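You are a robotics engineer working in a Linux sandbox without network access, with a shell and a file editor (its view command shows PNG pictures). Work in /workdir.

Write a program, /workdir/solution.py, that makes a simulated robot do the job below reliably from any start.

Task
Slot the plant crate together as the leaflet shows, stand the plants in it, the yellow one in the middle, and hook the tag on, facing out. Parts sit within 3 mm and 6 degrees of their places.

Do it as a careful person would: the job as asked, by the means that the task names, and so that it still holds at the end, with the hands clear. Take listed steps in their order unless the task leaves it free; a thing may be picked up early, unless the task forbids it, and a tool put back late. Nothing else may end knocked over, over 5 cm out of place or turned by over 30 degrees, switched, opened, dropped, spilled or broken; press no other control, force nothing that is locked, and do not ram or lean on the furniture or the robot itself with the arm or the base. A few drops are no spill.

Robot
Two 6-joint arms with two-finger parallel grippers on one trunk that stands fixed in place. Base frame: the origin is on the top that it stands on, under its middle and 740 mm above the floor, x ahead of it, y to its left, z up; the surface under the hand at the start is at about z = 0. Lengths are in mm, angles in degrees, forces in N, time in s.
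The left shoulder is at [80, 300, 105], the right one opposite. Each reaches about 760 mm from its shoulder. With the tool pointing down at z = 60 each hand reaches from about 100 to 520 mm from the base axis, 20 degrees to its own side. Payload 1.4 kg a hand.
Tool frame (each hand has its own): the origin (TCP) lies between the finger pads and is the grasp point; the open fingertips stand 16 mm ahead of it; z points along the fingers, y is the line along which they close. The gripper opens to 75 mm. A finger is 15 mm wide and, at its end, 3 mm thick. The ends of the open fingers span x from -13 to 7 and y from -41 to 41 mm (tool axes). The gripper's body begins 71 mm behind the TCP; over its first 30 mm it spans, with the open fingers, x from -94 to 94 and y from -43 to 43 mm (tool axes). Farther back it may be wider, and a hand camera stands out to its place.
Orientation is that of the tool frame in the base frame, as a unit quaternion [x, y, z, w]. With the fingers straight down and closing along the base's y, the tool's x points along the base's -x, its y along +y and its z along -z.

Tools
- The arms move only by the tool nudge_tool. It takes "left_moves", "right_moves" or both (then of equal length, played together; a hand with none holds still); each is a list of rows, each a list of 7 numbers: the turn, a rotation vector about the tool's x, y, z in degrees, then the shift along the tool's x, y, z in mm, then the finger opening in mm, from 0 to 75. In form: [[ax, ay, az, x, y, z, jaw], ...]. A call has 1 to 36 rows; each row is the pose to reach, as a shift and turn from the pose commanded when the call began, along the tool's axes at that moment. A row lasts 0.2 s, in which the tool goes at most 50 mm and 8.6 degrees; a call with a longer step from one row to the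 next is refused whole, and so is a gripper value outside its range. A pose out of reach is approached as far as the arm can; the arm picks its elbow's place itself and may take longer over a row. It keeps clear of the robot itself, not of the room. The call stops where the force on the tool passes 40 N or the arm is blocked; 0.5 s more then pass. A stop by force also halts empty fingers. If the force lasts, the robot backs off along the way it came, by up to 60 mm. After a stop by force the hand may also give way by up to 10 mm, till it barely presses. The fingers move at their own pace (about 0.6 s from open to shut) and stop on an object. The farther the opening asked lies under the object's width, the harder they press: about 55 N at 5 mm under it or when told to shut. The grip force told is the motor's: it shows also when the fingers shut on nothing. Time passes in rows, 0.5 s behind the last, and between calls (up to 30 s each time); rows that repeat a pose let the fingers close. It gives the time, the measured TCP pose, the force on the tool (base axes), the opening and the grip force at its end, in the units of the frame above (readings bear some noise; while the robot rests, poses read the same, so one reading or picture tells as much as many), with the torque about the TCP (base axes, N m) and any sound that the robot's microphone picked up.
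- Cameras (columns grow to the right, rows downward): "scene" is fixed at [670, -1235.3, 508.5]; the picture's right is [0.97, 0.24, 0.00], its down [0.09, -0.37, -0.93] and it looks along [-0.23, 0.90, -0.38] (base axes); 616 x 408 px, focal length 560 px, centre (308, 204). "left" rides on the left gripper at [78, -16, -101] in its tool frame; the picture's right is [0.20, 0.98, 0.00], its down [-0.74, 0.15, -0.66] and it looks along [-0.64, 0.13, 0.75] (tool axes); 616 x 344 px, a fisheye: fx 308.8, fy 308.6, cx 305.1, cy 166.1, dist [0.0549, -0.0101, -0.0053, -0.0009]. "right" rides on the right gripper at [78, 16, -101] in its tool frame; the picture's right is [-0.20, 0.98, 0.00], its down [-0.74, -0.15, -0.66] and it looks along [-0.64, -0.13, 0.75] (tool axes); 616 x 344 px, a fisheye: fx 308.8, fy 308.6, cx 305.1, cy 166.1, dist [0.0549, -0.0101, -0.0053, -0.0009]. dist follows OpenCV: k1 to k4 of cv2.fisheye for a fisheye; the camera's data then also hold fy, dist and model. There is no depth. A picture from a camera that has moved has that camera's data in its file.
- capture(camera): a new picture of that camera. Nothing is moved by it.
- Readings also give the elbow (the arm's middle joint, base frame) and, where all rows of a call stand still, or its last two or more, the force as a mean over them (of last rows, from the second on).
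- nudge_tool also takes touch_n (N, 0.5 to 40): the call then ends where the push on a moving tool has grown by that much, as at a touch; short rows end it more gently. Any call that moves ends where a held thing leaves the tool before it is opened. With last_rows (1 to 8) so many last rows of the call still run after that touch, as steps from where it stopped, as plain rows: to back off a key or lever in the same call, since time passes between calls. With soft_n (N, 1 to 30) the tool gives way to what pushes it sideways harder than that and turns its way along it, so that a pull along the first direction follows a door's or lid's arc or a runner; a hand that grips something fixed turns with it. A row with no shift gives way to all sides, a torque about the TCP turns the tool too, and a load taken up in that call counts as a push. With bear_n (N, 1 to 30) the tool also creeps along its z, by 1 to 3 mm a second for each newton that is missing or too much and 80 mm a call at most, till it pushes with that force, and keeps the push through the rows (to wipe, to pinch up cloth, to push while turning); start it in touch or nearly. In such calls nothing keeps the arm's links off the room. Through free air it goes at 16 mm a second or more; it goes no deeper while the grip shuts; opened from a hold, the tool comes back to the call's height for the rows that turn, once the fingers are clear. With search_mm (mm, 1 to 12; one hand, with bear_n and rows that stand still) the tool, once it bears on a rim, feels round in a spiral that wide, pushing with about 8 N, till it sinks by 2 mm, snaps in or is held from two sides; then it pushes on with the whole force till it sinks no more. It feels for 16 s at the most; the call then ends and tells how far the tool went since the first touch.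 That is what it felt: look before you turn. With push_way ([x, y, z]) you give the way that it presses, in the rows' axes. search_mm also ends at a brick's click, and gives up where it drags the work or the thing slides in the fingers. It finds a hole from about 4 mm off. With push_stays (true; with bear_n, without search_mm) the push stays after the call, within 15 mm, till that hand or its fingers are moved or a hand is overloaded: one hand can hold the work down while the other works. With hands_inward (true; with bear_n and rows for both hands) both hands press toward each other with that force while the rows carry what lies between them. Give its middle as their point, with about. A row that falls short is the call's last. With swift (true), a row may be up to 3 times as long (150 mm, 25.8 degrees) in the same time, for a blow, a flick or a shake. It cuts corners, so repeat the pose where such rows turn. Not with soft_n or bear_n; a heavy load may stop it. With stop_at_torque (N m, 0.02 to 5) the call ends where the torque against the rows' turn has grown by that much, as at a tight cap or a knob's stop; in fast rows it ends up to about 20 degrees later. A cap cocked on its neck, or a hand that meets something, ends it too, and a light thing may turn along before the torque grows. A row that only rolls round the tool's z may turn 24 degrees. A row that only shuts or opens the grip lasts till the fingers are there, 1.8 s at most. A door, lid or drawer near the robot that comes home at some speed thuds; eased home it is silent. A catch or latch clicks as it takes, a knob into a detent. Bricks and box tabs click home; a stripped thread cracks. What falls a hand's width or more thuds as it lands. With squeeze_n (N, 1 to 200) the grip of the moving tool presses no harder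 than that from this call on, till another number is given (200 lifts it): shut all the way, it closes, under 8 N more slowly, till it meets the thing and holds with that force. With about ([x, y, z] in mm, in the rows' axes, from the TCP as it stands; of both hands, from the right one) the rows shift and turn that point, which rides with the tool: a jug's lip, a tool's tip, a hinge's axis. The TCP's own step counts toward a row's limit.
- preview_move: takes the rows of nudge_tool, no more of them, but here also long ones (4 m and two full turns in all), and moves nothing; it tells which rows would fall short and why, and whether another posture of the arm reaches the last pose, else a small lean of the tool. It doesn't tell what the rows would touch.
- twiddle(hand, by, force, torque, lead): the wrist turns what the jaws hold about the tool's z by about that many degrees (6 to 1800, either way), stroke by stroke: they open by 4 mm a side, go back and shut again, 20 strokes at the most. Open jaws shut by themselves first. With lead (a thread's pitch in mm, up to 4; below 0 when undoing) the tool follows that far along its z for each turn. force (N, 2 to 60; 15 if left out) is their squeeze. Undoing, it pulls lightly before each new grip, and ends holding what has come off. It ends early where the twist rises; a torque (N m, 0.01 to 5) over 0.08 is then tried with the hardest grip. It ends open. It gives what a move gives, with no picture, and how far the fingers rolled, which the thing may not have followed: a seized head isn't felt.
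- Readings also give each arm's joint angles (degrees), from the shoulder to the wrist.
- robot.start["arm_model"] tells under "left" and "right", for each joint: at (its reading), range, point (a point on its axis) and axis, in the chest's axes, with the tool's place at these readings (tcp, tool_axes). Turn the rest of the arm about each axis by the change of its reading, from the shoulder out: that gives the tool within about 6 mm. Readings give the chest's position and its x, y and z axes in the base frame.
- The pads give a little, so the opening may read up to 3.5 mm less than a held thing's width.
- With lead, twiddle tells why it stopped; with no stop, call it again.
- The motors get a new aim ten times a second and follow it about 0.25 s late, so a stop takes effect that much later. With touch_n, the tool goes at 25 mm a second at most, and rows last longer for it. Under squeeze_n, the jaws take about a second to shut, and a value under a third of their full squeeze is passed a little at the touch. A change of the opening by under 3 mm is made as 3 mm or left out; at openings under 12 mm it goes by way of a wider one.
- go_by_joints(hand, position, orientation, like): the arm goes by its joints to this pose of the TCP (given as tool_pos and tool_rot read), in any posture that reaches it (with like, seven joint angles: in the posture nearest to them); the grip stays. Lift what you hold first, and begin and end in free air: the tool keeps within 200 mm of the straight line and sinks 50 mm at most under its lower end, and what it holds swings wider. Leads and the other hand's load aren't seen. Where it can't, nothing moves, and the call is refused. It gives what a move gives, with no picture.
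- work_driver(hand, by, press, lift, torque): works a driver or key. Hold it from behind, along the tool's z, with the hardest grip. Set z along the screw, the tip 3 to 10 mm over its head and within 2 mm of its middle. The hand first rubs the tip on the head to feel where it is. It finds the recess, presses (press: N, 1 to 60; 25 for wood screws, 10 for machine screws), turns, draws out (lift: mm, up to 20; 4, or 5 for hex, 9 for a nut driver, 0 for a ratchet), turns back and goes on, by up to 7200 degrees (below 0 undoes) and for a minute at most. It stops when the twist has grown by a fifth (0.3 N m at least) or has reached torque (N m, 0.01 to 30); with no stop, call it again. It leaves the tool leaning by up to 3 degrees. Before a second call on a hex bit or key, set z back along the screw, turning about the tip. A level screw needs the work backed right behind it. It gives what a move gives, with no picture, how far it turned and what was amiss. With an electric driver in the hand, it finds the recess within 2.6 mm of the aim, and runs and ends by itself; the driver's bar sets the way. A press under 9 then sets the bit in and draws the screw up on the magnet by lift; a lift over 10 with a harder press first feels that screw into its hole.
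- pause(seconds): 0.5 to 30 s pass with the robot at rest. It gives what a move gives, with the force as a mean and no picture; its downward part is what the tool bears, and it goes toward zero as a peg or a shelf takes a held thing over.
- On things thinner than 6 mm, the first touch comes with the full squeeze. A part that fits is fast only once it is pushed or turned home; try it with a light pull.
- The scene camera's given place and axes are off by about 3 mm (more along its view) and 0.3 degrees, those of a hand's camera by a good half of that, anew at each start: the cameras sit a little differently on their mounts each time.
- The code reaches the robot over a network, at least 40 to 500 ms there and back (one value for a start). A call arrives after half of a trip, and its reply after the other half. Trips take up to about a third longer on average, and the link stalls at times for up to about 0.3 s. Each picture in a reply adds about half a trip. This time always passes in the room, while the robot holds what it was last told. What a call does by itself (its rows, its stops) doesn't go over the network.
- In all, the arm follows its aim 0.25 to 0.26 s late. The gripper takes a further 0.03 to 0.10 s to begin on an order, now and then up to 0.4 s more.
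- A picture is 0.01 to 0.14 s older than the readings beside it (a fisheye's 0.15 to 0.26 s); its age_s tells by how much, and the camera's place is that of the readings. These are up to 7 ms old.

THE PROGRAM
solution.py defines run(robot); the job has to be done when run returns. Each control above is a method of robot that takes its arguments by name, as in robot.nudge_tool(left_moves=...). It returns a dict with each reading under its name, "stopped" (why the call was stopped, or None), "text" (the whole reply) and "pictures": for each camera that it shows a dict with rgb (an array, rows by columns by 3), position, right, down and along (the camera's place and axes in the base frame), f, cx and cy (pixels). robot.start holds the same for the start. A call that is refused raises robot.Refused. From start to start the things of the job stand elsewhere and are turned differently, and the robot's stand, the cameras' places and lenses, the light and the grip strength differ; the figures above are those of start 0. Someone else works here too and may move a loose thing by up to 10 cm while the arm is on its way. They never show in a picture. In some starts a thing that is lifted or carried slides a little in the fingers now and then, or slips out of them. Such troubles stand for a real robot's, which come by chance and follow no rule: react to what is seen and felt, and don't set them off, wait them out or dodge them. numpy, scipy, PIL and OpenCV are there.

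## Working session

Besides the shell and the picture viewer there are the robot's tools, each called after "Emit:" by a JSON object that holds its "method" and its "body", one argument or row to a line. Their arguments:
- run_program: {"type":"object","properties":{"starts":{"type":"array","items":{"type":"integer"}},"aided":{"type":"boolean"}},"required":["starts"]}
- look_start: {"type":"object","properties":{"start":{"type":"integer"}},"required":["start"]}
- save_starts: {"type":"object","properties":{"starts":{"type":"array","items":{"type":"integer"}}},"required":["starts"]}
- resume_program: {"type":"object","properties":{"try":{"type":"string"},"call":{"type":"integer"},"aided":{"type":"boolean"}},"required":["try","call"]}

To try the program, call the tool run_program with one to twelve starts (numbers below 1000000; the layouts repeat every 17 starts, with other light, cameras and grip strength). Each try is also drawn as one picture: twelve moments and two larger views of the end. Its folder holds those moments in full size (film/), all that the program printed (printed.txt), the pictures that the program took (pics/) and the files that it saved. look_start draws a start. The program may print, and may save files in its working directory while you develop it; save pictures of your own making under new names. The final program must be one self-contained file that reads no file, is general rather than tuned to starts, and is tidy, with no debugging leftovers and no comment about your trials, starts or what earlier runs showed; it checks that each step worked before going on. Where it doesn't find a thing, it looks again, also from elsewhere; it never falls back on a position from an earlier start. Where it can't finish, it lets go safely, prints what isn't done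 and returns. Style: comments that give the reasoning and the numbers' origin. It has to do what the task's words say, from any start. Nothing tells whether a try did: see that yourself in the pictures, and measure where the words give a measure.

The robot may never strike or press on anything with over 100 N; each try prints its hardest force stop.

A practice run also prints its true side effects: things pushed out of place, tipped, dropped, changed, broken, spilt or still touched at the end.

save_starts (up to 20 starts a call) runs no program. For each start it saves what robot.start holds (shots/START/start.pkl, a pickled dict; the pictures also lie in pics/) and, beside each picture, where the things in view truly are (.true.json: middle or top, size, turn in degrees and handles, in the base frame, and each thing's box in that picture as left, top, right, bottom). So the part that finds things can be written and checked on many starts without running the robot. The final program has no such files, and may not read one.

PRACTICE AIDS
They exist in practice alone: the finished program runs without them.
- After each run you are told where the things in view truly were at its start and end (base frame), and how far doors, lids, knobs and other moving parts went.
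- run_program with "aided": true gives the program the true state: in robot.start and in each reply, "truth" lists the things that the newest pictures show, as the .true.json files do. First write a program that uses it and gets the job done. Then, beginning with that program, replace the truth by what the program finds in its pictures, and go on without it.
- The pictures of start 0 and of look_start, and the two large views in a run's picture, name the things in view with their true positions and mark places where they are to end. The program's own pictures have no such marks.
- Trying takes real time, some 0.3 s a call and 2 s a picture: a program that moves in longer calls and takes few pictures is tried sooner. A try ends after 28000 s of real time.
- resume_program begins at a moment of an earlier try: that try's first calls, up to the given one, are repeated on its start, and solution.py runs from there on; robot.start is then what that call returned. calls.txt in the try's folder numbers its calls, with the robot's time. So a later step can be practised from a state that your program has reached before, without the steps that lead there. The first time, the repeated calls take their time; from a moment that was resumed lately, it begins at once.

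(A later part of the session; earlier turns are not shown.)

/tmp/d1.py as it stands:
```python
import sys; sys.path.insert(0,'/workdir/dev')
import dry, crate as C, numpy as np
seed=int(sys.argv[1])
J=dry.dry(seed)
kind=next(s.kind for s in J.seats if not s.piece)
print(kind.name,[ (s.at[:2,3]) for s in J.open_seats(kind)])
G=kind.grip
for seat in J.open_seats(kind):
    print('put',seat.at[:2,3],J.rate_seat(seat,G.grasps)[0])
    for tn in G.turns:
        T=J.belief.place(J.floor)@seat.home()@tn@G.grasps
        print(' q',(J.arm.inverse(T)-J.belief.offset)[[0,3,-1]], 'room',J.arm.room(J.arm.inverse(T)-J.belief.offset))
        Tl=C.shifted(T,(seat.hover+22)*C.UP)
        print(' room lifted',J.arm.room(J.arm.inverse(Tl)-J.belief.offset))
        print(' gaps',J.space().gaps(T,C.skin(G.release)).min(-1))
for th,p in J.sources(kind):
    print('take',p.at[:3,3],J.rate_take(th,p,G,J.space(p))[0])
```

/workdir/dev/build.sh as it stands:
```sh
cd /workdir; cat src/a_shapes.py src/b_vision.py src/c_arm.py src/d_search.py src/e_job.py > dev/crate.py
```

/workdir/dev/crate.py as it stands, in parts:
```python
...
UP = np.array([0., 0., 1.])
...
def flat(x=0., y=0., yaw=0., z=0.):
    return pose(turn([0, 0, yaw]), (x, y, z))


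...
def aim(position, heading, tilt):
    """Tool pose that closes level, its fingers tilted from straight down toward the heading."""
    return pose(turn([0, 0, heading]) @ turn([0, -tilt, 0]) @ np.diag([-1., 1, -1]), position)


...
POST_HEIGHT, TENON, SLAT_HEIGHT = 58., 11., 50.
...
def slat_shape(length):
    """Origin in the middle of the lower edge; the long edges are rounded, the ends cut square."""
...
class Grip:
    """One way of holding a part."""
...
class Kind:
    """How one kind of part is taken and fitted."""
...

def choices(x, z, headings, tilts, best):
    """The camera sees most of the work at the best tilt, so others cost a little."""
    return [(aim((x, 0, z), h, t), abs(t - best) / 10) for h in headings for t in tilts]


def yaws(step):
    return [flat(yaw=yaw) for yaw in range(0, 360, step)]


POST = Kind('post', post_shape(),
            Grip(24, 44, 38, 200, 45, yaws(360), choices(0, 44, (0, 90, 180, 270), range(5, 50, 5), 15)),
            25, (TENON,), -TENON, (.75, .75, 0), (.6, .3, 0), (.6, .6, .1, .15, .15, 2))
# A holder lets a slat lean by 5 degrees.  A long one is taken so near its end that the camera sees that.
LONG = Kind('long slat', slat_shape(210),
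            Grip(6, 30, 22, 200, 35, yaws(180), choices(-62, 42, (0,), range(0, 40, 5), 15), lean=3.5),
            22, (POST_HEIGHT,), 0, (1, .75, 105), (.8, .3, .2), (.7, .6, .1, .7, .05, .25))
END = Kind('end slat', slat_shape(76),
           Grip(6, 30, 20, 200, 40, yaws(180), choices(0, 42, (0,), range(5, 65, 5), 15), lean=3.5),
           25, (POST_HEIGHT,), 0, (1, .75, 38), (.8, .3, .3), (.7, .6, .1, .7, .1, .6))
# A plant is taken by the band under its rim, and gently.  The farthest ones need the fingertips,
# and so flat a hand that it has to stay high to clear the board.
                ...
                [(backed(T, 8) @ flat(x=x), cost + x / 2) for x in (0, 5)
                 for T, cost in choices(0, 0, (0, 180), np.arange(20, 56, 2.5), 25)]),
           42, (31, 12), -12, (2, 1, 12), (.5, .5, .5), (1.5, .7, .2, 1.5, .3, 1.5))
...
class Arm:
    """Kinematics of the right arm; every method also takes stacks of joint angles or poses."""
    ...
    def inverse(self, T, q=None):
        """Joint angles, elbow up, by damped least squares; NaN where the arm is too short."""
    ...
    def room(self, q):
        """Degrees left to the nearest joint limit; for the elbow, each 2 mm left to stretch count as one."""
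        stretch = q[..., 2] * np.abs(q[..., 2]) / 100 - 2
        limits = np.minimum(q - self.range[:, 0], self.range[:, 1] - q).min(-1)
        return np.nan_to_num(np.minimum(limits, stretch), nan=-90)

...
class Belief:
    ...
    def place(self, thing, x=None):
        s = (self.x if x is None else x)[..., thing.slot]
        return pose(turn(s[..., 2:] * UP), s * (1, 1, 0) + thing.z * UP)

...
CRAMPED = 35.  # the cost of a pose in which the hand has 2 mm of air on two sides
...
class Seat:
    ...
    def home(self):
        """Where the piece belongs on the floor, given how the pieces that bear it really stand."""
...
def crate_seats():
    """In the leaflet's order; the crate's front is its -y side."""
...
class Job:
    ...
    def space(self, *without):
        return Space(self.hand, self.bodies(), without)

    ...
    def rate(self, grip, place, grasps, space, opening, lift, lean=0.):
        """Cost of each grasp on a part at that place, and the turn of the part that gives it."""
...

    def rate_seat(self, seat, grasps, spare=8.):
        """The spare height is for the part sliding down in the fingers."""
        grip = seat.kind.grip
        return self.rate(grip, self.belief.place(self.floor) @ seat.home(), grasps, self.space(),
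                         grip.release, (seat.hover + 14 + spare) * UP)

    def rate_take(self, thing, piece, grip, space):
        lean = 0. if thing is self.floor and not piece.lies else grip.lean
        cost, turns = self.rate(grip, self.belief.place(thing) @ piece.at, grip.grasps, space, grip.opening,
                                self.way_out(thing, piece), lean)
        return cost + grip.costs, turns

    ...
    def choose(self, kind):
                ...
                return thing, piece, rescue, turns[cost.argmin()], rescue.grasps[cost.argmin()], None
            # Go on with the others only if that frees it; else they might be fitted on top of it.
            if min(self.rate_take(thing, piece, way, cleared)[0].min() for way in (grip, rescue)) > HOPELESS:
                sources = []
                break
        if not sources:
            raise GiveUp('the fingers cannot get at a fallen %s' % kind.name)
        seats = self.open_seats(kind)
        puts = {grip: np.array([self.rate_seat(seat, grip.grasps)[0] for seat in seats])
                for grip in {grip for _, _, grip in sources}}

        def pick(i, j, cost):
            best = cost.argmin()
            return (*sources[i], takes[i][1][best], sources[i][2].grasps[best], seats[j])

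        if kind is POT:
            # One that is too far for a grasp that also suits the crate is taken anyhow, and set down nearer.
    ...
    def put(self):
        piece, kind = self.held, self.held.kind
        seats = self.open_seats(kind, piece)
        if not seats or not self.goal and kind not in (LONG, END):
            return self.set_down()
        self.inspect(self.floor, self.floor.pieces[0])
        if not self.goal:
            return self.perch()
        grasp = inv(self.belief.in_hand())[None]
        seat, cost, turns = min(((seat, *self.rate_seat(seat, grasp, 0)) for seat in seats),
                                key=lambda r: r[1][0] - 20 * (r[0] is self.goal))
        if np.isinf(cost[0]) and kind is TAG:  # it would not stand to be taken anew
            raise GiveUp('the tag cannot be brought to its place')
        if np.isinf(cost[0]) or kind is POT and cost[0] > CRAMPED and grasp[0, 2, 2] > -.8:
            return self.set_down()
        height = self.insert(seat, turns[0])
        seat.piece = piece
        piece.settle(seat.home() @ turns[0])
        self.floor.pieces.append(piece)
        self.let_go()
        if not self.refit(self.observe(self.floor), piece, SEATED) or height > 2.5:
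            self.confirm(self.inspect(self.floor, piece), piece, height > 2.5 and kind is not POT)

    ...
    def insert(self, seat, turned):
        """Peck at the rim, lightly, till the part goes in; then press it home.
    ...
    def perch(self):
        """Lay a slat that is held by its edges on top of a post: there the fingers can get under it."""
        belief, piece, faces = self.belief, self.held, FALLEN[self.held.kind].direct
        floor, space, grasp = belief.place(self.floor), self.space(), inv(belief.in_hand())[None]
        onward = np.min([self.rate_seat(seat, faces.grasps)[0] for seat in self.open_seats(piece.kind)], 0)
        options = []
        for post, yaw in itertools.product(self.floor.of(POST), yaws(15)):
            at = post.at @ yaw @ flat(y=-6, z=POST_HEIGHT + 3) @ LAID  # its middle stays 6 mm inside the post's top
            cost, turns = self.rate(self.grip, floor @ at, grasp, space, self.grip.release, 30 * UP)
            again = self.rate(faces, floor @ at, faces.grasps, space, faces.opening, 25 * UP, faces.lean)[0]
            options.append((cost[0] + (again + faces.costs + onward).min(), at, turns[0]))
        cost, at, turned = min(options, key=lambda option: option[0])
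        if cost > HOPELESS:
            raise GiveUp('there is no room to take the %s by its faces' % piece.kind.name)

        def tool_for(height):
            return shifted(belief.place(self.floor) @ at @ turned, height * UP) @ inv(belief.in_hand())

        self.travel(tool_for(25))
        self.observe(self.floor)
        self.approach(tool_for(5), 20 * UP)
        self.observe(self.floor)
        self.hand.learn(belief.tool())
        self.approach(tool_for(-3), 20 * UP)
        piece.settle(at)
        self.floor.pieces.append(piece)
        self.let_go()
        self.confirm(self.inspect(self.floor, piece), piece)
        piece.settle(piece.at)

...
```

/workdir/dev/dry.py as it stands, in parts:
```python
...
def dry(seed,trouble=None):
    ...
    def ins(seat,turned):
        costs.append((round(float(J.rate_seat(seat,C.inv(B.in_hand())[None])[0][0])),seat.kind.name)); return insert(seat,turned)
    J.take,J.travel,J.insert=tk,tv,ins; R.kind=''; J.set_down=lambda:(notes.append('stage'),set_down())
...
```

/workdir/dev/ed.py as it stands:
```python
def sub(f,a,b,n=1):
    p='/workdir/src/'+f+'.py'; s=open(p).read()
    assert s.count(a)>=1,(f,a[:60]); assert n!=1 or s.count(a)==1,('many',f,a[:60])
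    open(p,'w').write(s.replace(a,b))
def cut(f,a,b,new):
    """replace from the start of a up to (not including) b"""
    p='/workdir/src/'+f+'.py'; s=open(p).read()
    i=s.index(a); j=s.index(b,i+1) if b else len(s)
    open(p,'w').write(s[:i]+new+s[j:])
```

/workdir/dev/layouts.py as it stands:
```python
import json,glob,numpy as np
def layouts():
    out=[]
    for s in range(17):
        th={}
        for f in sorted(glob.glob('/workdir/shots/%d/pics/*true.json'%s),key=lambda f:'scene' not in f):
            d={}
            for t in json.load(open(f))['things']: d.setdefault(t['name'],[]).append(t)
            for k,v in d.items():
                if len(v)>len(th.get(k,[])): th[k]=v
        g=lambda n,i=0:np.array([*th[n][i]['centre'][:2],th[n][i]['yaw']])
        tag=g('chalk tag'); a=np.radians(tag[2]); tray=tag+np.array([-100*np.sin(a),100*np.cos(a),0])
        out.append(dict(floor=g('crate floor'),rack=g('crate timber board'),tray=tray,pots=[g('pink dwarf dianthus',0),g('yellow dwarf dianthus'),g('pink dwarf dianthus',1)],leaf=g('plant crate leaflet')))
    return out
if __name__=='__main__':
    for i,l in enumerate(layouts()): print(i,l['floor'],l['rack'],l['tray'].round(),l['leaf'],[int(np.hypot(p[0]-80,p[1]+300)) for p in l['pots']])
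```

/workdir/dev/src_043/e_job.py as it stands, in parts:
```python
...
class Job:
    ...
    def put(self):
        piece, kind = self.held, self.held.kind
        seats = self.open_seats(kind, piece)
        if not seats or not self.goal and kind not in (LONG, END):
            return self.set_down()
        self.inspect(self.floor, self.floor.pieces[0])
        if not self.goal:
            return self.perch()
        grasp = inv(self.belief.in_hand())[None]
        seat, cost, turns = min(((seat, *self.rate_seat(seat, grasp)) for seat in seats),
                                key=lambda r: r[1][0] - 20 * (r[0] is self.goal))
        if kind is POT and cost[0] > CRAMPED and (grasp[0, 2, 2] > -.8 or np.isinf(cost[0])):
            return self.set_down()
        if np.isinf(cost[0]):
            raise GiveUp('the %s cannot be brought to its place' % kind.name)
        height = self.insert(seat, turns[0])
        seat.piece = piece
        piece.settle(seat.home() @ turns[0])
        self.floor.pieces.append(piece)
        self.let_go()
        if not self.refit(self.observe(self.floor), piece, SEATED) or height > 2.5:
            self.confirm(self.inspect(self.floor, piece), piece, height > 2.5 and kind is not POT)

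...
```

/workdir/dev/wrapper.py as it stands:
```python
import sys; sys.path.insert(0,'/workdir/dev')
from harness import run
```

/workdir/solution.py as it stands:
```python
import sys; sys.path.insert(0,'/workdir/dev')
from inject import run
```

```bash
cd /workdir && cat > /tmp/e1.py <<'EOF'
import sys; sys.path.insert(0,'dev'); from ed import *
sub('a_shapes','''def choices(x, z, headings, tilts, best):
    """The camera sees most of the work at the best tilt, so others cost a little."""
    return [(aim((x, 0, z), h, t), abs(t - best) / 10) for h in headings for t in tilts]
''','''def choices(x, heights, headings, tilts, best):
    """The camera sees most of the work at the best tilt and the first height, so others cost a little."""
    return [(aim((x, 0, z), h, t), abs(t - best) / 10 + abs(z - heights[0]))
            for z in heights for h in headings for t in tilts]
''')
sub('a_shapes',"choices(0, 44, (0, 90","choices(0, [44], (0, 90")
sub('a_shapes',"choices(-62, 42, (0,), range(0, 40, 5), 15)","choices(-62, (42, 33), [0], range(0, 40, 5), 15)")
sub('a_shapes',"choices(0, 42, (0,), range(5, 65, 5), 15)","choices(0, (42, 33), [0], range(5, 65, 5), 15)")
sub('a_shapes',"choices(0, 0, (0, 180)","choices(0, [0], (0, 180)")
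sub('a_shapes',"# A holder lets a slat lean by 5 degrees.  A long one is taken so near its end that the camera sees that.\n",
"# A holder lets a slat lean by 5 degrees.  A long one is taken so near its end that the camera sees that.\n# The deeper grasp is for where the wrist barely reaches high enough to lift a slat over the posts.\n")
EOF
python3 /tmp/e1.py; grep -n "choices(" src/*.py; cat src/d_search.py; python3 -c "
import sys; sys.path.insert(0,'dev')
from layouts import layouts
import numpy as np
for i,l in (layouts().items() if isinstance(layouts(),dict) else enumerate(layouts())): print(i,np.round(l['floor']),np.round(l['rack']),np.round(l['tray']))"
```

```text
src/a_shapes.py:318:def choices(x, heights, headings, tilts, best):
src/a_shapes.py:329:            Grip(24, 44, 38, 200, 45, yaws(360), choices(0, [44], (0, 90, 180, 270), range(5, 50, 5), 15)),
src/a_shapes.py:334:            Grip(6, 30, 22, 200, 35, yaws(180), choices(-62, (42, 33), [0], range(0, 40, 5), 15), lean=3.5),
src/a_shapes.py:337:           Grip(6, 30, 20, 200, 40, yaws(180), choices(0, (42, 33), [0], range(5, 65, 5), 15), lean=3.5),
src/a_shapes.py:351:                 for T, cost in choices(0, [0], (0, 180), np.arange(20, 56, 2.5), 25)]),
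src/d_search.py:200:          END: fallen_slat(END, 76, choices(0, 50, (0,), range(0, 30, 5), 15))}  # shallow, to miss a post under it

# ---------------------------------------------------------------- finding things

def level_camera(belief, shots):
    """Joint offsets from a sweep: both sight lines to a feature share a plane with the camera's way."""
    sift, matcher = cv2.SIFT_create(700), cv2.BFMatcher()
    features = [sift.detectAndCompute(cv2.cvtColor(v.rgb, cv2.COLOR_RGB2GRAY), v.free) for v, _ in shots]
    pairs = []
    for i, ((keys_a, a), (keys_b, b)) in enumerate(zip(features, features[1:])):
        if len(keys_a) > 10 and len(keys_b) > 10:
            good = [m for m, n in matcher.knnMatch(a, b, k=2) if m.distance < .7 * n.distance]
            if len(good) > 10:
                pairs.append((i, shots[i][0].rays(np.array([keys_a[m.queryIdx].pt for m in good])),
                              shots[i + 1][0].rays(np.array([keys_b[m.trainIdx].pt for m in good]))))
    q = np.array([q for _, q in shots])
    mean, spread = belief.offset.copy(), np.sqrt(np.diag(belief.P)[belief.OFFSET])

    def misses(offset):
        C = belief.arm.forward(q + offset) @ CAMERA
        result = [(offset - mean) / spread]
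        for i, a, b in pairs:
            way, a, b = C[i + 1, :3, 3] - C[i, :3, 3], a @ C[i, :3, :3].T, b @ C[i + 1, :3, :3].T
            angle = np.degrees((unit(np.cross(way, a)) * b).sum(1))
            # False matches are capped, and a pair counts as 3 readings good to 0.1 degrees,
            # because all its features share the noise of the joint readings.
            result.append(.4 * np.arctan(angle / .4) / .1 * np.sqrt(3 / len(a)))
        return np.concatenate(result)

    result = least_squares(misses, mean)
    belief.reset(belief.OFFSET, result.x, np.full(6, .15))
    belief.P[belief.OFFSET, belief.OFFSET] += inv(result.jac.T @ result.jac)


class Plan:
    """Pictures laid over each other on a grid, as seen from above at a chosen height."""
    STEP = 4.

    def __init__(self, shots, centre, reach, taken=()):
        """Nothing is sought in the circles (point, radius) that are taken."""
        self.shots, self.taken = shots, taken
        ticks = np.arange(-reach, reach + 1, self.STEP)
        self.grid = np.stack(np.meshgrid(centre[0] + ticks, centre[1] + ticks, [0.], indexing='ij'), -1)[:, :, 0]

    def layer(self, z, read, unseen):
        """Mean over the pictures of read(view, camera rotation, points, row, column)."""
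        total, count = .2 * unseen, .2
        for view, camera in self.shots:
            points = apply(inv(camera), self.grid + z * UP).astype(np.float32)
            row, column, shows = view.cells(view.project(points))
            weight = shows * np.minimum(1, (300 / norm(points, axis=-1)) ** 2)  # near pictures are sharper
            total, count = total + weight * read(view, camera[:3, :3], points, row, column), count + weight
        return (total / count).astype(np.float32)

    def edges(self, z):
        angles = np.arange(DIRECTIONS) * np.pi / DIRECTIONS
        tangents = np.c_[np.cos(angles), np.sin(angles), 0 * angles]
        edges = self.layer(z, lambda view, R, points, row, column: view.edge_maps(1)[
            view.direction(points, (tangents @ R)[:, None, None].astype(np.float32)), row, column], .1)
        return edges - cv2.GaussianBlur(edges.mean(0), (0, 0), 4)  # else clutter fits any outline

    def colour(self, z, mask):
        return self.layer(z, lambda view, R, points, row, column: cv2.GaussianBlur(
            mask(*np.moveaxis(view.image, -1, 0)).astype(np.float32), (0, 0), 2)[row, column], .3)

    def peaks(self, score, count):
        """Grid cells of the highest scores, 20 mm apart at least."""
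        score = score.copy()
        for point, radius in self.taken:
            score[norm((self.grid - point)[..., :2], axis=-1) < radius] = -np.inf
        for _ in range(count):
            cell = np.unravel_index(score.argmax(), score.shape)
            yield cell
            score[norm(self.grid - self.grid[cell], axis=-1) < 20] = -np.inf

    def outlines(self, pieces):
        """Likely x, y, yaw of the pieces, by sliding their upper edges over the grid at every turn."""
        rows = []
        for piece in pieces:
            shape = piece.shape
            points, tangents = apply(piece.at, shape.points), shape.tangents @ piece.at[:3, :3].T
            upper = (np.abs(tangents[:, 2]) < .1) & (shape.points[:, 2] > shape.points[:, 2].min() + 1)
            if not shape.is_round:
                rows.append(np.c_[points, np.arctan2(tangents[:, 1], tangents[:, 0]), shape.weight][upper])
        rows = np.vstack(rows)
        total = np.cumsum(np.sqrt(rows[:, 4]))
        x, y, z, angle, _ = rows[np.searchsorted(total, np.linspace(0, total[-1] * .999, 220))].T
        z = 2 * np.rint(z / 2)
        pad, size = int(np.hypot(x, y).max() / self.STEP) + 2, len(self.grid)
        layers = {h: np.pad(self.edges(h), ((0, 0), (pad, pad), (pad, pad)))
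                  for h in np.unique(z)}
        best, best_yaw = np.zeros((size, size)), np.zeros((size, size))
        for yaw in range(-180, 180, 3):
            cells = np.rint(apply(flat(yaw=yaw), np.c_[x, y, z]) / self.STEP).astype(int) + pad
            directions = np.rint((angle + np.radians(yaw)) / np.pi * DIRECTIONS).astype(int) % DIRECTIONS
            score = np.zeros((size, size), np.float32)
            for (i, j, _), h, d in zip(cells, z, directions):
                score += layers[h][d, i:i + size, j:j + size]
            best_yaw[score > best] = yaw
            best = np.maximum(best, score)
        return [(*self.grid[cell][:2], best_yaw[cell]) for cell in self.peaks(best, 5)]

    def plants(self, blossom):
        """Likely places of plants: blossom 80 mm over the table with terracotta under it."""
        score = self.colour(80, blossom) * (self.colour(20, terracotta) + .1) * (self.colour(45, terracotta) + .1)
        score = cv2.GaussianBlur(score, (0, 0), 2)
        return [(*self.grid[cell][:2], 0) for cell in self.peaks(score, 3) if score[cell] > .05]

    def patches(self, colour, length, width, height):
        """Likely places of a patch of that colour and size."""
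        layer = self.colour(height, colour)
        ticks = np.arange(-32, 33) * self.STEP
        window = np.stack(np.meshgrid(ticks, ticks, [0.], indexing='ij'), -1)[:, :, 0]
        scores = []
        for yaw in range(0, 180, 6):
            out = (np.abs(apply(flat(yaw=-yaw), window)[..., :2]) - (length / 2, width / 2)).max(-1)
            inside, border = out < 0, (out >= 0) & (out < 10)
            scores.append(cv2.filter2D(layer, -1, inside / inside.sum() - .5 * border / border.sum()))
        best, turns = np.max(scores, 0), 6 * np.argmax(scores, 0)
        return [flat(*self.grid[cell][:2], turns[cell]) for cell in self.peaks(best, 4) if best[cell] > .25]


# Ratios of the channels, so that they hold in any light; pale wood has blue above half its green.
def pink(r, g, b):
    return (r > 2 * g) & (b > g) & (r > 1.3 * b) & (r > 30)


def yellow(r, g, b):
    return (b < .38 * g) & (g > .58 * r) & (r > g) & (r > 50)


def terracotta(r, g, b):
    return (g > .3 * r) & (g < .62 * r) & (b < .9 * g) & (r > 30)


def green(r, g, b):
    return (g > 1.1 * r) & (g > 1.1 * b)


def reddish(r, g, b):
    """Posts: clearly redder than the table, which is most of the wood in any picture."""
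    ratio = (r + 5) / (g + 5)
    return ratio > 1.11 * np.median(ratio[r > b])


def blooms(view, T, blossom):
    """Whether that colour shows over a pot at T (camera frame); None if it is out of view or behind the pot."""
    points = np.array(list(itertools.product(range(-15, 16, 5), range(-15, 16, 5), (75, 85))))
    row, column, shows = view.cells(view.project(apply(T, points)))
    if shows.mean() > .7 and inv(T)[2, 3] > 0:
        return bool(blossom(*view.image[row, column][shows].T).mean() > .08)


# ---------------------------------------------------------------- parts that have fallen over

DETOUR = 50.  # the cost of setting a part down once more
MIDDLE = flat(z=25)  # of a post or a slat
LAID = pose(turn([90, 0, 0])) @ inv(MIDDLE)  # a slat on its face, about its middle; its upper edge is at -y
TOPPLED_POST = pose(turn([0, 90, 0]), (0, 0, 12)) @ inv(MIDDLE)
TOPPLED_POT = pose(turn([0, 90, 0]), (-78, 0, 26.4))  # on its band, the flowers over the origin


@dataclass
class Fallen:
    """How a part that lies is found and taken."""
    colour: callable  # None for a plant, which is found by its flowers
    patch: tuple      # length and width of that colour from above, and its height over the table
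    attitudes: list   # that the part may have on the ground, with the patch along x
    direct: Grip      # with which it can go straight to its seat
    rescue: Grip      # for where there is no room for that


def by_sides(kind, heights, headings, tilts, shorts):
    """The usual grip, but the fingers stop short of the part's axis, or they would meet the table."""
    options = []
    for z, heading, tilt, short in itertools.product(heights, headings, tilts, shorts):
        T = backed(aim((0, 0, z), heading, tilt), short)
        sunk = kind.foot + 8 - lowest(T, skin(kind.grip.width))  # into the table, were the part stood up
        options.append((T, short + (DETOUR + sunk / 5) * (sunk > 0)))
    return replace(kind.grip, choices=options)


def fallen_slat(kind, length, faces):
    """It may lean on something.  Lying flat, it is taken by its edges, the fingertips brushing the ground."""
    attitudes = [yaw @ pose(turn([roll, 0, 0])) @ inv(MIDDLE) for yaw in yaws(180) for roll in (0, 30, 55, 75, 90)]
    attitudes = [shifted(T, -lowest(T, kind.shape.skin()) * UP) for T in attitudes]
    turns = [MIDDLE @ pose(turn([0, flip, 0])) @ inv(MIDDLE) @ yaw for flip in (0, 180) for yaw in yaws(180)]
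    options = [(inv(LAID) @ backed(aim((x, 0, abs(tilt) / 11 - 7), 0, tilt), 16), abs(x) / 8 + abs(tilt) / 2)
               for x in np.linspace(-1, 1, 5) * (length / 2 - 9) for tilt in range(-24, 49, 12)]
    # The wrist gets no nearer than 20 degrees to level fingers; the lower one then lifts the edge by 17 mm.
    return Fallen(green, (length, SLAT_HEIGHT, 18), attitudes, replace(kind.grip, opening=56, lean=20, choices=faces),
                  Grip(SLAT_HEIGHT, 61, 61, 200, 25, turns, options, brush=9.5))


FALLEN = {POST: Fallen(reddish, (66, 24, 18), [yaw @ TOPPLED_POST @ roll for yaw in yaws(180) for roll in yaws(90)],
                       POST.grip, by_sides(POST, (44, 30, 14), (0, 90, 180, 270),
                                           (*range(-120, -39, 10), *range(50, 141, 10)), (8, 11))),
          POT: Fallen(None, (36, 36, 36), [yaw @ TOPPLED_POT for yaw in yaws(20)],
                      POT.grip, by_sides(POT, (45,), (0,), range(-120, 141, 8), (0, 5, 9))),
          LONG: fallen_slat(LONG, 210, LONG.grip.choices),
          END: fallen_slat(END, 76, choices(0, 50, (0,), range(0, 30, 5), 15))}  # shallow, to miss a post under it
0 [ 467. -282.  -39.] [222. -65. -41.] [ 651. -511.  -46.]
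1 [ 445. -216.  -47.] [246. -19. -44.] [ 672. -419.  -27.]
2 [ 374. -328.  -28.] [228. -55. -51.] [ 663. -485.  -32.]
3 [ 451. -292.  -34.] [230. -71. -48.] [ 649. -504.  -41.]
4 [ 465. -197.  -43.] [240. -20. -44.] [ 656. -418.  -34.]
5 [ 409. -272.  -59.] [218. -46. -45.] [ 653. -491.  -58.]
6 [ 422. -243.  -17.] [212. -52. -42.] [ 654. -514.  -19.]
7 [ 465. -273.  -54.] [241. -81. -44.] [ 676. -481.  -34.]
8 [ 401. -331.  -51.] [221. -62. -37.] [ 649. -507.  -57.]
9 [ 405. -281.  -36.] [217. -69. -51.] [ 667. -479.  -29.]
10 [ 416. -321.  -48.] [221. -71. -51.] [ 668. -495.  -46.]
11 [ 375. -339.  -54.] [234. -75. -48.] [ 664. -480.  -55.]
12 [ 384. -322.  -62.] [216. -69. -51.] [ 661. -481.  -38.]
13 [ 407. -230.  -45.] [252. -14. -45.] [ 639. -429.  -60.]
14 [ 438. -296.  -62.] [228. -82. -45.] [ 652. -519.  -48.]
15 [ 418. -333.  -47.] [233. -61. -54.] [ 679. -477.  -53.]
16 [ 407. -301.  -45.] [241. -82. -41.] [ 640. -483.  -33.]
```

```bash
cd /workdir && cat > /tmp/e1.py <<'EOF'
import sys; sys.path.insert(0,'dev'); from ed import *
sub('d_search',"choices(0, 50, (0,), range(0, 30, 5), 15)","choices(0, [50], [0], range(0, 30, 5), 15)")
cut('e_job',"    def rate_seat(self","    def rate_take(",'''    def rate_seat(self, seat, grasps, spare=0.):
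        grip = seat.kind.grip
        return self.rate(grip, self.belief.place(self.floor) @ seat.home(), grasps, self.space(),
                         grip.release, (seat.hover + 14 + spare) * UP)

    def rate_ahead(self, seat, grasps):
        """The same before the part is taken: it had better still get there after sliding down by 8 mm."""
        return np.minimum(self.rate_seat(seat, grasps, 8)[0], self.rate_seat(seat, grasps)[0] + 2 * CRAMPED)

''')
sub('e_job',"np.array([self.rate_seat(seat, grip.grasps)[0] for seat in seats])","np.array([self.rate_ahead(seat, grip.grasps) for seat in seats])")
sub('e_job',"*self.rate_seat(seat, grasp, 0))","*self.rate_seat(seat, grasp))")
sub('e_job',"np.min([self.rate_seat(seat, faces.grasps)[0] for","np.min([self.rate_ahead(seat, faces.grasps) for")
EOF
python3 /tmp/e1.py; cat dev/ed.py; grep -n "rate_seat\|rate_ahead" src/*.py; sh dev/build.sh; sed -i 's/J.rate_seat(seat,C.inv(B.in_hand())\[None\])/J.rate_seat(seat,C.inv(B.in_hand())[None],8)/' dev/dry.py; export OMP_NUM_THREADS=1; (for s in 21 29; do python3 dev/dry.py $s $((s+1)); done > /tmp/o21 & for s in 40 41; do python3 dev/dry.py $s $((s+1)); done > /tmp/o41; wait); cat /tmp/o21 /tmp/o41
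```

```text
def sub(f,a,b,n=1):
    p='/workdir/src/'+f+'.py'; s=open(p).read()
    assert s.count(a)>=1,(f,a[:60]); assert n!=1 or s.count(a)==1,('many',f,a[:60])
    open(p,'w').write(s.replace(a,b))
def cut(f,a,b,new):
    """replace from the start of a up to (not including) b"""
    p='/workdir/src/'+f+'.py'; s=open(p).read()
    i=s.index(a); j=s.index(b,i+1) if b else len(s)
    open(p,'w').write(s[:i]+new+s[j:])
src/e_job.py:31:def crate_seats():
src/e_job.py:59:        self.seats = crate_seats()
src/e_job.py:382:    def rate_seat(self, seat, grasps, spare=0.):
src/e_job.py:387:    def rate_ahead(self, seat, grasps):
src/e_job.py:389:        return np.minimum(self.rate_seat(seat, grasps, 8)[0], self.rate_seat(seat, grasps)[0] + 2 * CRAMPED)
src/e_job.py:437:        puts = {grip: np.array([self.rate_ahead(seat, grip.grasps) for seat in seats])
src/e_job.py:524:        seat, cost, turns = min(((seat, *self.rate_seat(seat, grasp)) for seat in seats),
src/e_job.py:682:        onward = np.min([self.rate_ahead(seat, faces.grasps) for seat in self.open_seats(piece.kind)], 0)
21 CRASH Traceback (most recent call last):
  File "/workdir/dev/dry.py", line 68, in dry
    try: J.do(); res='ok'
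         ~~~~^^
  File "/workdir/dev/crate.py", line 2034, in do
    self.step()
    ~~~~~~~~~^^
  File "/workdir/dev/crate.py", line 2013, in step
    self.put()
    ~~~~~~~~^^
  File "/workdir/dev/crate.py", line 1760, in put
    height = self.insert(seat, turns[0])
  File "/workdir/dev/dry.py", line 63, in ins
    costs.append((round(float(J.rate_seat(seat,C.inv(B.in_hand())[None],8)[0][0])),seat.kind.name)); return insert(seat,turned)
                  ~~~~~^^^^^^^^^^^^^^^^^^^^^^^^^^^^^^^^^^^^^^^^^^^^^^^^^^^^^^^^^^^
OverflowError: cannot convert float infinity to integer
 floor [ 431. -273.  -67.] worst travel (12.2, 'long slat', 14, False) put (3, 'long slat') [] 0 cpu 6
29 ok floor [ 439. -235.  -57.] worst travel (12.0, 'long slat', 14, False) put (34, 'long slat') [] 0 cpu 19
40 FAIL no grasp takes a long slat to its place floor [ 440. -249.  -69.] worst travel (15.6, 'long slat', 13, False) put (5, 'long slat') [] 0 cpu 4
41 FAIL no grasp takes a end slat to its place floor [ 448. -334.  -26.] worst travel (15.9, 'post', 12, False) put (1, 'end slat') [] 0 cpu 5
```

```bash
cd /workdir && sed -i 's/costs.append((round(float(J.rate_seat(seat,C.inv(B.in_hand())\[None\],8)\[0\]\[0\]))/costs.append((round(min(999,float(J.rate_seat(seat,C.inv(B.in_hand())[None],0)[0][0])))/' dev/dry.py && cat > /tmp/scan.py <<'EOF'
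import sys; sys.path.insert(0,'/workdir/dev')
import dry, crate as C, numpy as np
arm=C.Arm(dry.START); r=np.random.default_rng(1)
seats=C.crate_seats()
def maxlift(F,seat,z,xs,tilts):
    best=-1
    lifts=np.arange(50,110,2.)
    for x in xs:
      G=np.array([C.aim((x,0,z),0,t) for t in tilts])
      for tn in C.yaws(180):
        T=(F@seat.at@tn@G)[:,None]+np.zeros((1,len(lifts),1,1)); T[...,2,3]+=lifts
        ok=arm.room(arm.inverse(T))>1.5
        if ok.any(): best=max(best,lifts[ok.any(0)].max())
    return best
print('real')
for i,l in enumerate(dry.LAY):
    F=C.flat(*l['floor'])
    print(i,np.round(l['floor']),[maxlift(F,seats[4],z,[-62],range(0,40,5)) for z in (42,33,25)],[maxlift(F,seats[6],z,[0],range(5,65,5)) for z in (42,33,25)])
for f in [(431,-273,-67),(439,-235,-57),(440,-249,-69),(448,-334,-26),(467,-340,-20),(467,-340,-40),(467,-240,-62),(467,-290,-62),(467,-290,-20),(450,-320,-25)]:
    F=C.flat(*f)
    print(f,[maxlift(F,seats[4],z,[-62],range(0,40,5)) for z in (42,33,25)],[maxlift(F,seats[4],z,[62,30],range(-30,60,5)) for z in (42,)],[maxlift(F,seats[4],z,[-62,-85],range(-30,60,5)) for z in (42,)],[maxlift(F,seats[6],z,[0],range(5,65,5)) for z in (42,33,25)],[maxlift(F,seats[6],42,[0],range(5,t,5)) for t in (50,75,90)])
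EOF
python3 /tmp/scan.py
```

```text
real
0 [ 467. -282.  -39.] [np.float64(108.0), np.float64(108.0), np.float64(108.0)] [np.float64(108.0), np.float64(108.0), np.float64(108.0)]
1 [ 445. -216.  -47.] [np.float64(108.0), np.float64(108.0), np.float64(108.0)] [np.float64(108.0), np.float64(108.0), np.float64(108.0)]
2 [ 374. -328.  -28.] [np.float64(108.0), np.float64(108.0), np.float64(108.0)] [np.float64(108.0), np.float64(108.0), np.float64(108.0)]
3 [ 451. -292.  -34.] [np.float64(108.0), np.float64(108.0), np.float64(108.0)] [np.float64(108.0), np.float64(108.0), np.float64(108.0)]
4 [ 465. -197.  -43.] [np.float64(108.0), np.float64(108.0), np.float64(108.0)] [np.float64(108.0), np.float64(108.0), np.float64(108.0)]
5 [ 409. -272.  -59.] [np.float64(108.0), np.float64(108.0), np.float64(108.0)] [np.float64(108.0), np.float64(108.0), np.float64(108.0)]
6 [ 422. -243.  -17.] [np.float64(108.0), np.float64(108.0), np.float64(108.0)] [np.float64(108.0), np.float64(108.0), np.float64(108.0)]
7 [ 465. -273.  -54.] [np.float64(108.0), np.float64(108.0), np.float64(108.0)] [np.float64(108.0), np.float64(108.0), np.float64(108.0)]
8 [ 401. -331.  -51.] [np.float64(108.0), np.float64(108.0), np.float64(108.0)] [np.float64(108.0), np.float64(108.0), np.float64(108.0)]
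9 [ 405. -281.  -36.] [np.float64(108.0), np.float64(108.0), np.float64(108.0)] [np.float64(108.0), np.float64(108.0), np.float64(108.0)]
10 [ 416. -321.  -48.] [np.float64(108.0), np.float64(108.0), np.float64(108.0)] [np.float64(108.0), np.float64(108.0), np.float64(108.0)]
11 [ 375. -339.  -54.] [np.float64(108.0), np.float64(108.0), np.float64(108.0)] [np.float64(108.0), np.float64(108.0), np.float64(108.0)]
12 [ 384. -322.  -62.] [np.float64(108.0), np.float64(108.0), np.float64(108.0)] [np.float64(108.0), np.float64(108.0), np.float64(108.0)]
13 [ 407. -230.  -45.] [np.float64(108.0), np.float64(108.0), np.float64(108.0)] [np.float64(108.0), np.float64(108.0), np.float64(108.0)]
14 [ 438. -296.  -62.] [np.float64(108.0), np.float64(108.0), np.float64(108.0)] [np.float64(108.0), np.float64(108.0), np.float64(108.0)]
15 [ 418. -333.  -47.] [np.float64(108.0), np.float64(108.0), np.float64(108.0)] [np.float64(108.0), np.float64(108.0), np.float64(108.0)]
16 [ 407. -301.  -45.] [np.float64(108.0), np.float64(108.0), np.float64(108.0)] [np.float64(108.0), np.float64(108.0), np.float64(108.0)]
(431, -273, -67) [np.float64(80.0), np.float64(90.0), np.float64(98.0)] [np.float64(108.0)] [np.float64(108.0)] [np.float64(108.0), np.float64(108.0), np.float64(108.0)] [np.float64(108.0), np.float64(108.0), np.float64(108.0)]
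(439, -235, -57) [np.float64(94.0), np.float64(102.0), np.float64(108.0)] [np.float64(108.0)] [np.float64(108.0)] [np.float64(108.0), np.float64(108.0), np.float64(108.0)] [np.float64(108.0), np.float64(108.0), np.float64(108.0)]
(440, -249, -69) [np.float64(60.0), np.float64(70.0), np.float64(78.0)] [np.float64(108.0)] [np.float64(108.0)] [np.float64(108.0), np.float64(108.0), np.float64(108.0)] [np.float64(108.0), np.float64(108.0), np.float64(108.0)]
(448, -334, -26) [np.float64(108.0), np.float64(108.0), np.float64(108.0)] [np.float64(108.0)] [np.float64(108.0)] [np.float64(68.0), np.float64(78.0), np.float64(86.0)] [np.float64(50.0), np.float64(72.0), np.float64(72.0)]
(467, -340, -20) [np.float64(108.0), np.float64(108.0), np.float64(108.0)] [np.float64(108.0)] [np.float64(108.0)] [-1, -1, -1] [-1, -1, -1]
(467, -340, -40) [np.float64(108.0), np.float64(108.0), np.float64(108.0)] [np.float64(108.0)] [np.float64(108.0)] [np.float64(108.0), np.float64(108.0), np.float64(108.0)] [np.float64(100.0), np.float64(108.0), np.float64(108.0)]
(467, -240, -62) [np.float64(64.0), np.float64(72.0), np.float64(80.0)] [np.float64(108.0)] [np.float64(108.0)] [np.float64(108.0), np.float64(108.0), np.float64(108.0)] [np.float64(108.0), np.float64(108.0), np.float64(108.0)]
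(467, -290, -62) [np.float64(96.0), np.float64(106.0), np.float64(108.0)] [np.float64(108.0)] [np.float64(108.0)] [np.float64(108.0), np.float64(108.0), np.float64(108.0)] [np.float64(108.0), np.float64(108.0), np.float64(108.0)]
(467, -290, -20) [np.float64(108.0), np.float64(108.0), np.float64(108.0)] [np.float64(108.0)] [np.float64(108.0)] [np.float64(54.0), np.float64(62.0), np.float64(70.0)] [-1, np.float64(64.0), np.float64(64.0)]
(450, -320, -25) [np.float64(108.0), np.float64(108.0), np.float64(108.0)] [np.float64(108.0)] [np.float64(108.0)] [np.float64(78.0), np.float64(86.0), np.float64(94.0)] [np.float64(54.0), np.float64(86.0), np.float64(86.0)]
```

```bash
cd /workdir && cat > /tmp/e1.py <<'EOF'
import sys; sys.path.insert(0,'dev'); from ed import *
sub('a_shapes',"choices(-62, (42, 33), [0], range(0, 40, 5), 15)","choices(-62, (42, 33), [0], range(0, 60, 5), 15)")
EOF
python3 /tmp/e1.py; sh dev/build.sh; export OMP_NUM_THREADS=1; (for s in 21 29; do python3 dev/dry.py $s $((s+1)); done > /tmp/o21 & for s in 40 41; do python3 /tmp/d1.py $s; done > /tmp/o41 2>&1; wait); cat /tmp/o21 /tmp/o41
```

```text
21 ok floor [ 431. -273.  -67.] worst travel (12.2, 'long slat', 14, False) put (39, 'long slat') [] 0 cpu 20
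29 ok floor [ 439. -235.  -57.] worst travel (12.0, 'long slat', 14, False) put (24, 'plant') [] 0 cpu 20
40 FAIL no grasp takes a long slat to its place floor [ 440. -249.  -69.] worst travel (15.6, 'long slat', 13, False) put (3, 'long slat') [] 0 cpu 4
long slat [array([ 0. , 47.5])]
put [ 0.  47.5] [inf inf inf inf inf inf inf inf inf inf inf inf inf inf inf inf inf inf inf inf inf inf inf inf]
 q [[ 11.5  35.7  71.4  73.6  90.7  82.3]
 [ 17.4  33.9  72.9  72.8 105.6  88.1]
 [ 32.4  42.6  70.6  82.8 144.2 110.9]] room [14.4 14.9 15.2 15.2 15.1 14.6 13.9 12.8 11.3  9.4  6.8  3.4 16.4 16.8 17.1 17.2 17.  16.5 15.8 14.7 13.2 11.2  8.6  5.2]
 room lifted [ -7.8  -7.4  -7.1  -6.9  -7.   -7.3  -7.9  -8.8 -10.1 -11.8 -14.1 -17.3  -5.   -4.5  -4.2  -4.1  -4.3  -4.6  -5.2  -6.1  -7.4  -9.2 -11.6 -14.7]
 gaps [26.  25.6 25.4 25.2 24.3 21.7 19.1 16.6 14.4 12.4  9.5  6.1 17.  16.6 16.4 16.2 16.2 16.3 16.3 12.3  8.4  4.4  0.5 -2.9]
 q [[   6.8   37.7   68.2   74.8   90.7 -102.4]
 [   1.2   43.4   57.3   85.2   76.6 -108.6]
 [   nan    nan    nan    nan    nan    nan]] room [ 13.2  10.1   6.6   2.8  -1.5  -6.3 -12.  -19.1 -90.  -90.  -90.  -90.   15.1  12.    8.6   4.9   0.7  -4.   -9.5 -16.1 -25.4 -90.  -90.  -90. ]
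 room lifted [-10.1 -15.2 -23.1 -90.  -90.  -90.  -90.  -90.  -90.  -90.  -90.  -90.   -7.  -11.4 -16.9 -90.  -90.  -90.  -90.  -90.  -90.  -90.  -90.  -90. ]
 gaps [26.  25.6 25.4 25.2 24.3 21.7 19.1 16.6 14.4 12.4  9.5  6.1 17.  16.6 16.4 16.2 16.2 16.3 16.3 12.3  8.4  4.4  0.5 -2.9]
take [  0. 120.   8.] [ 2.7  2.3  2.1  2.   3.4  4.7 20.5  inf  inf  inf  inf  inf 16.3 16.5 16.6 16.6 17.6 24.9  inf  inf  inf  inf  inf  inf]
41 FAIL no grasp takes a end slat to its place floor [ 448. -334.  -26.] worst travel (15.9, 'post', 12, False) put (0, 'post') [] 0 cpu 5
end slat [array([114.5,   0. ])]
put [114.5   0. ] [inf inf inf inf inf inf inf inf inf inf inf inf inf inf inf inf inf inf inf inf inf inf inf inf]
 q [[  nan   nan   nan   nan   nan   nan]
 [-11.2  57.   32.5  85.4  71.5 -78.4]
 [-23.7  50.1  58.7  68.   31.  -89.9]] room [-90.  -90.   -2.7   2.6   6.2   9.1  11.5  13.5  15.2  16.6  17.6  18.1 -90.   -5.9   1.6   5.7   8.9  11.5  13.8  15.7  17.3  18.6  19.5  20. ]
 room lifted [-90.  -90.  -90.  -90.  -90.  -90.  -90.  -90.  -90.  -90.  -90.   -7.7 -90.  -90.  -90.  -90.  -90.  -90.  -90.  -90.  -90.  -90.   -5.9  -3.1]
 gaps [ 6.5  8.7 11.1 13.7 16.4 14.6 12.   9.6  7.4  5.8  3.5  1.4  6.4  8.   9.8 11.8 13.9 12.7  9.9  6.7  3.7  0.5 -2.9 -4.5]
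 q [[-12.8  60.4  26.2  94.5  95.8  99.2]
 [  nan   nan   nan   nan   nan   nan]
 [  nan   nan   nan   nan   nan   nan]] room [ -6.5 -90.  -90.  -90.  -90.  -90.  -90.  -90.  -90.  -90.  -90.  -90.   -2.7  -9.9 -90.  -90.  -90.  -90.  -90.  -90.  -90.  -90.  -90.  -90. ]
 room lifted [-90. -90. -90. -90. -90. -90. -90. -90. -90. -90. -90. -90. -90. -90. -90. -90. -90. -90. -90. -90. -90. -90. -90. -90.]
 gaps [ 6.5  8.7 11.1 13.7 16.4 14.6 12.   9.6  7.4  5.8  3.5  1.4  6.4  8.   9.8 11.8 13.9 12.7  9.9  6.7  3.7  0.5 -2.9 -4.5]
take [-58. -20.   8.] [ 1.   0.5  0.   0.5  1.   1.5  2.   2.5  3.   3.6 44.6  inf 16.1 16.1 15.8 16.4 16.7 16.8 16.7 16.4 16.  23.1  inf  inf]
```

```bash
cd /workdir && sed -i '/^print(.real.)/,$d' /tmp/scan.py && cat >> /tmp/scan.py <<'EOF'
for f in [(431,-273,-67),(439,-235,-57),(440,-249,-69),(467,-240,-62),(467,-290,-62)]:
    F=C.flat(*f)
    print(f,{x:int(maxlift(F,seats[4],42,[x],range(0,40,5))) for x in (-90,-80,-62,-40,0,62)},{t:int(maxlift(F,seats[4],42,[-62],[t])) for t in (-30,-20,-15,-10,-5,0,10)})
EOF
python3 /tmp/scan.py
```

```text
(431, -273, -67) {-90: 74, -80: 76, -62: 80, -40: 90, 0: 104, 62: 108} {-30: 108, -20: 108, -15: 102, -10: 90, -5: 76, 0: 68, 10: 74}
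(439, -235, -57) {-90: 82, -80: 86, -62: 94, -40: 102, 0: 108, 62: 108} {-30: 108, -20: 108, -15: 100, -10: 84, -5: 68, 0: 60, 10: 74}
(440, -249, -69) {-90: 60, -80: 60, -62: 60, -40: 64, 0: 80, 62: 98} {-30: 108, -20: 96, -15: 86, -10: 76, -5: 64, 0: 58, 10: 60}
(467, -240, -62) {-90: 54, -80: 56, -62: 64, -40: 72, 0: 82, 62: 90} {-30: 108, -20: 88, -15: 74, -10: 58, -5: -1, 0: -1, 10: -1}
(467, -290, -62) {-90: 86, -80: 90, -62: 96, -40: 102, 0: 108, 62: 108} {-30: 108, -20: 106, -15: 88, -10: 70, -5: 50, 0: -1, 10: 62}
```

```bash
cd /workdir && cat > /tmp/e1.py <<'EOF'
import sys; sys.path.insert(0,'dev'); from ed import *
cut('a_shapes',"def choices(x, heights","def yaws(step)",'''def choices(x, z, headings, tilts, best, extra=0.):
    """The camera sees most of the work at the best tilt, so others cost a little."""
    return [(aim((x, 0, z), h, t), abs(t - best) / 10 + extra) for h in headings for t in tilts]


''')
sub('a_shapes',"choices(0, [44], (0, 90","choices(0, 44, (0, 90")
sub('a_shapes',"choices(0, [0], (0, 180)","choices(0, 0, (0, 180)")
sub('d_search',"choices(0, [50], [0], range","choices(0, 50, (0,), range")
cut('a_shapes',"# A holder lets a slat lean","# A plant is taken by the band",'''# A holder lets a slat lean by 5 degrees.  A long one is taken so near its end that the camera sees that.
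# The second grasps are for where the wrist barely reaches high enough to lift a slat over the posts.
LONG = Kind('long slat', slat_shape(210),
            Grip(6, 30, 22, 200, 35, yaws(180),
                 choices(-62, 42, (0,), range(0, 40, 5), 15) + choices(-62, 33, (0,), range(-30, 35, 10), 15, 30), 3.5),
            22, (POST_HEIGHT,), 0, (1, .75, 105), (.8, .3, .2), (.7, .6, .1, .7, .05, .25))
END = Kind('end slat', slat_shape(76),
           Grip(6, 30, 20, 200, 40, yaws(180),
                choices(0, 42, (0,), range(5, 65, 5), 15) + choices(0, 33, (0,), range(30, 60, 5), 15, 30), 3.5),
           25, (POST_HEIGHT,), 0, (1, .75, 38), (.8, .3, .3), (.7, .6, .1, .7, .1, .6))
''')
EOF
python3 /tmp/e1.py; sh dev/build.sh; export OMP_NUM_THREADS=1; (for s in 21 40; do python3 dev/dry.py $s $((s+1)); done > /tmp/o21 & python3 dev/dry.py 44 46 > /tmp/o41 2>&1; wait); cat /tmp/o21 /tmp/o41; cp dev/wrapper.py solution.py; (nohup python3 dev/dry.py 46 110 > /tmp/dry_46.txt 2>&1 &) 
```

```text
21 ok floor [ 431. -273.  -67.] worst travel (11.8, 'long slat', 14, False) put (19, 'tag') [] 0 cpu 19
40 ok floor [ 440. -249.  -69.] worst travel (8.3, 'tag', 18, False) put (17, 'plant') [] 0 cpu 20
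44 ok floor [ 413. -247.  -18.] worst travel (12.6, 'plant', 18, True) put (19, 'plant') [] 0 cpu 22
45 ok floor [ 423. -268.  -27.] worst travel (12.7, 'plant', 18, True) put (20, 'plant') [] 0 cpu 24
```

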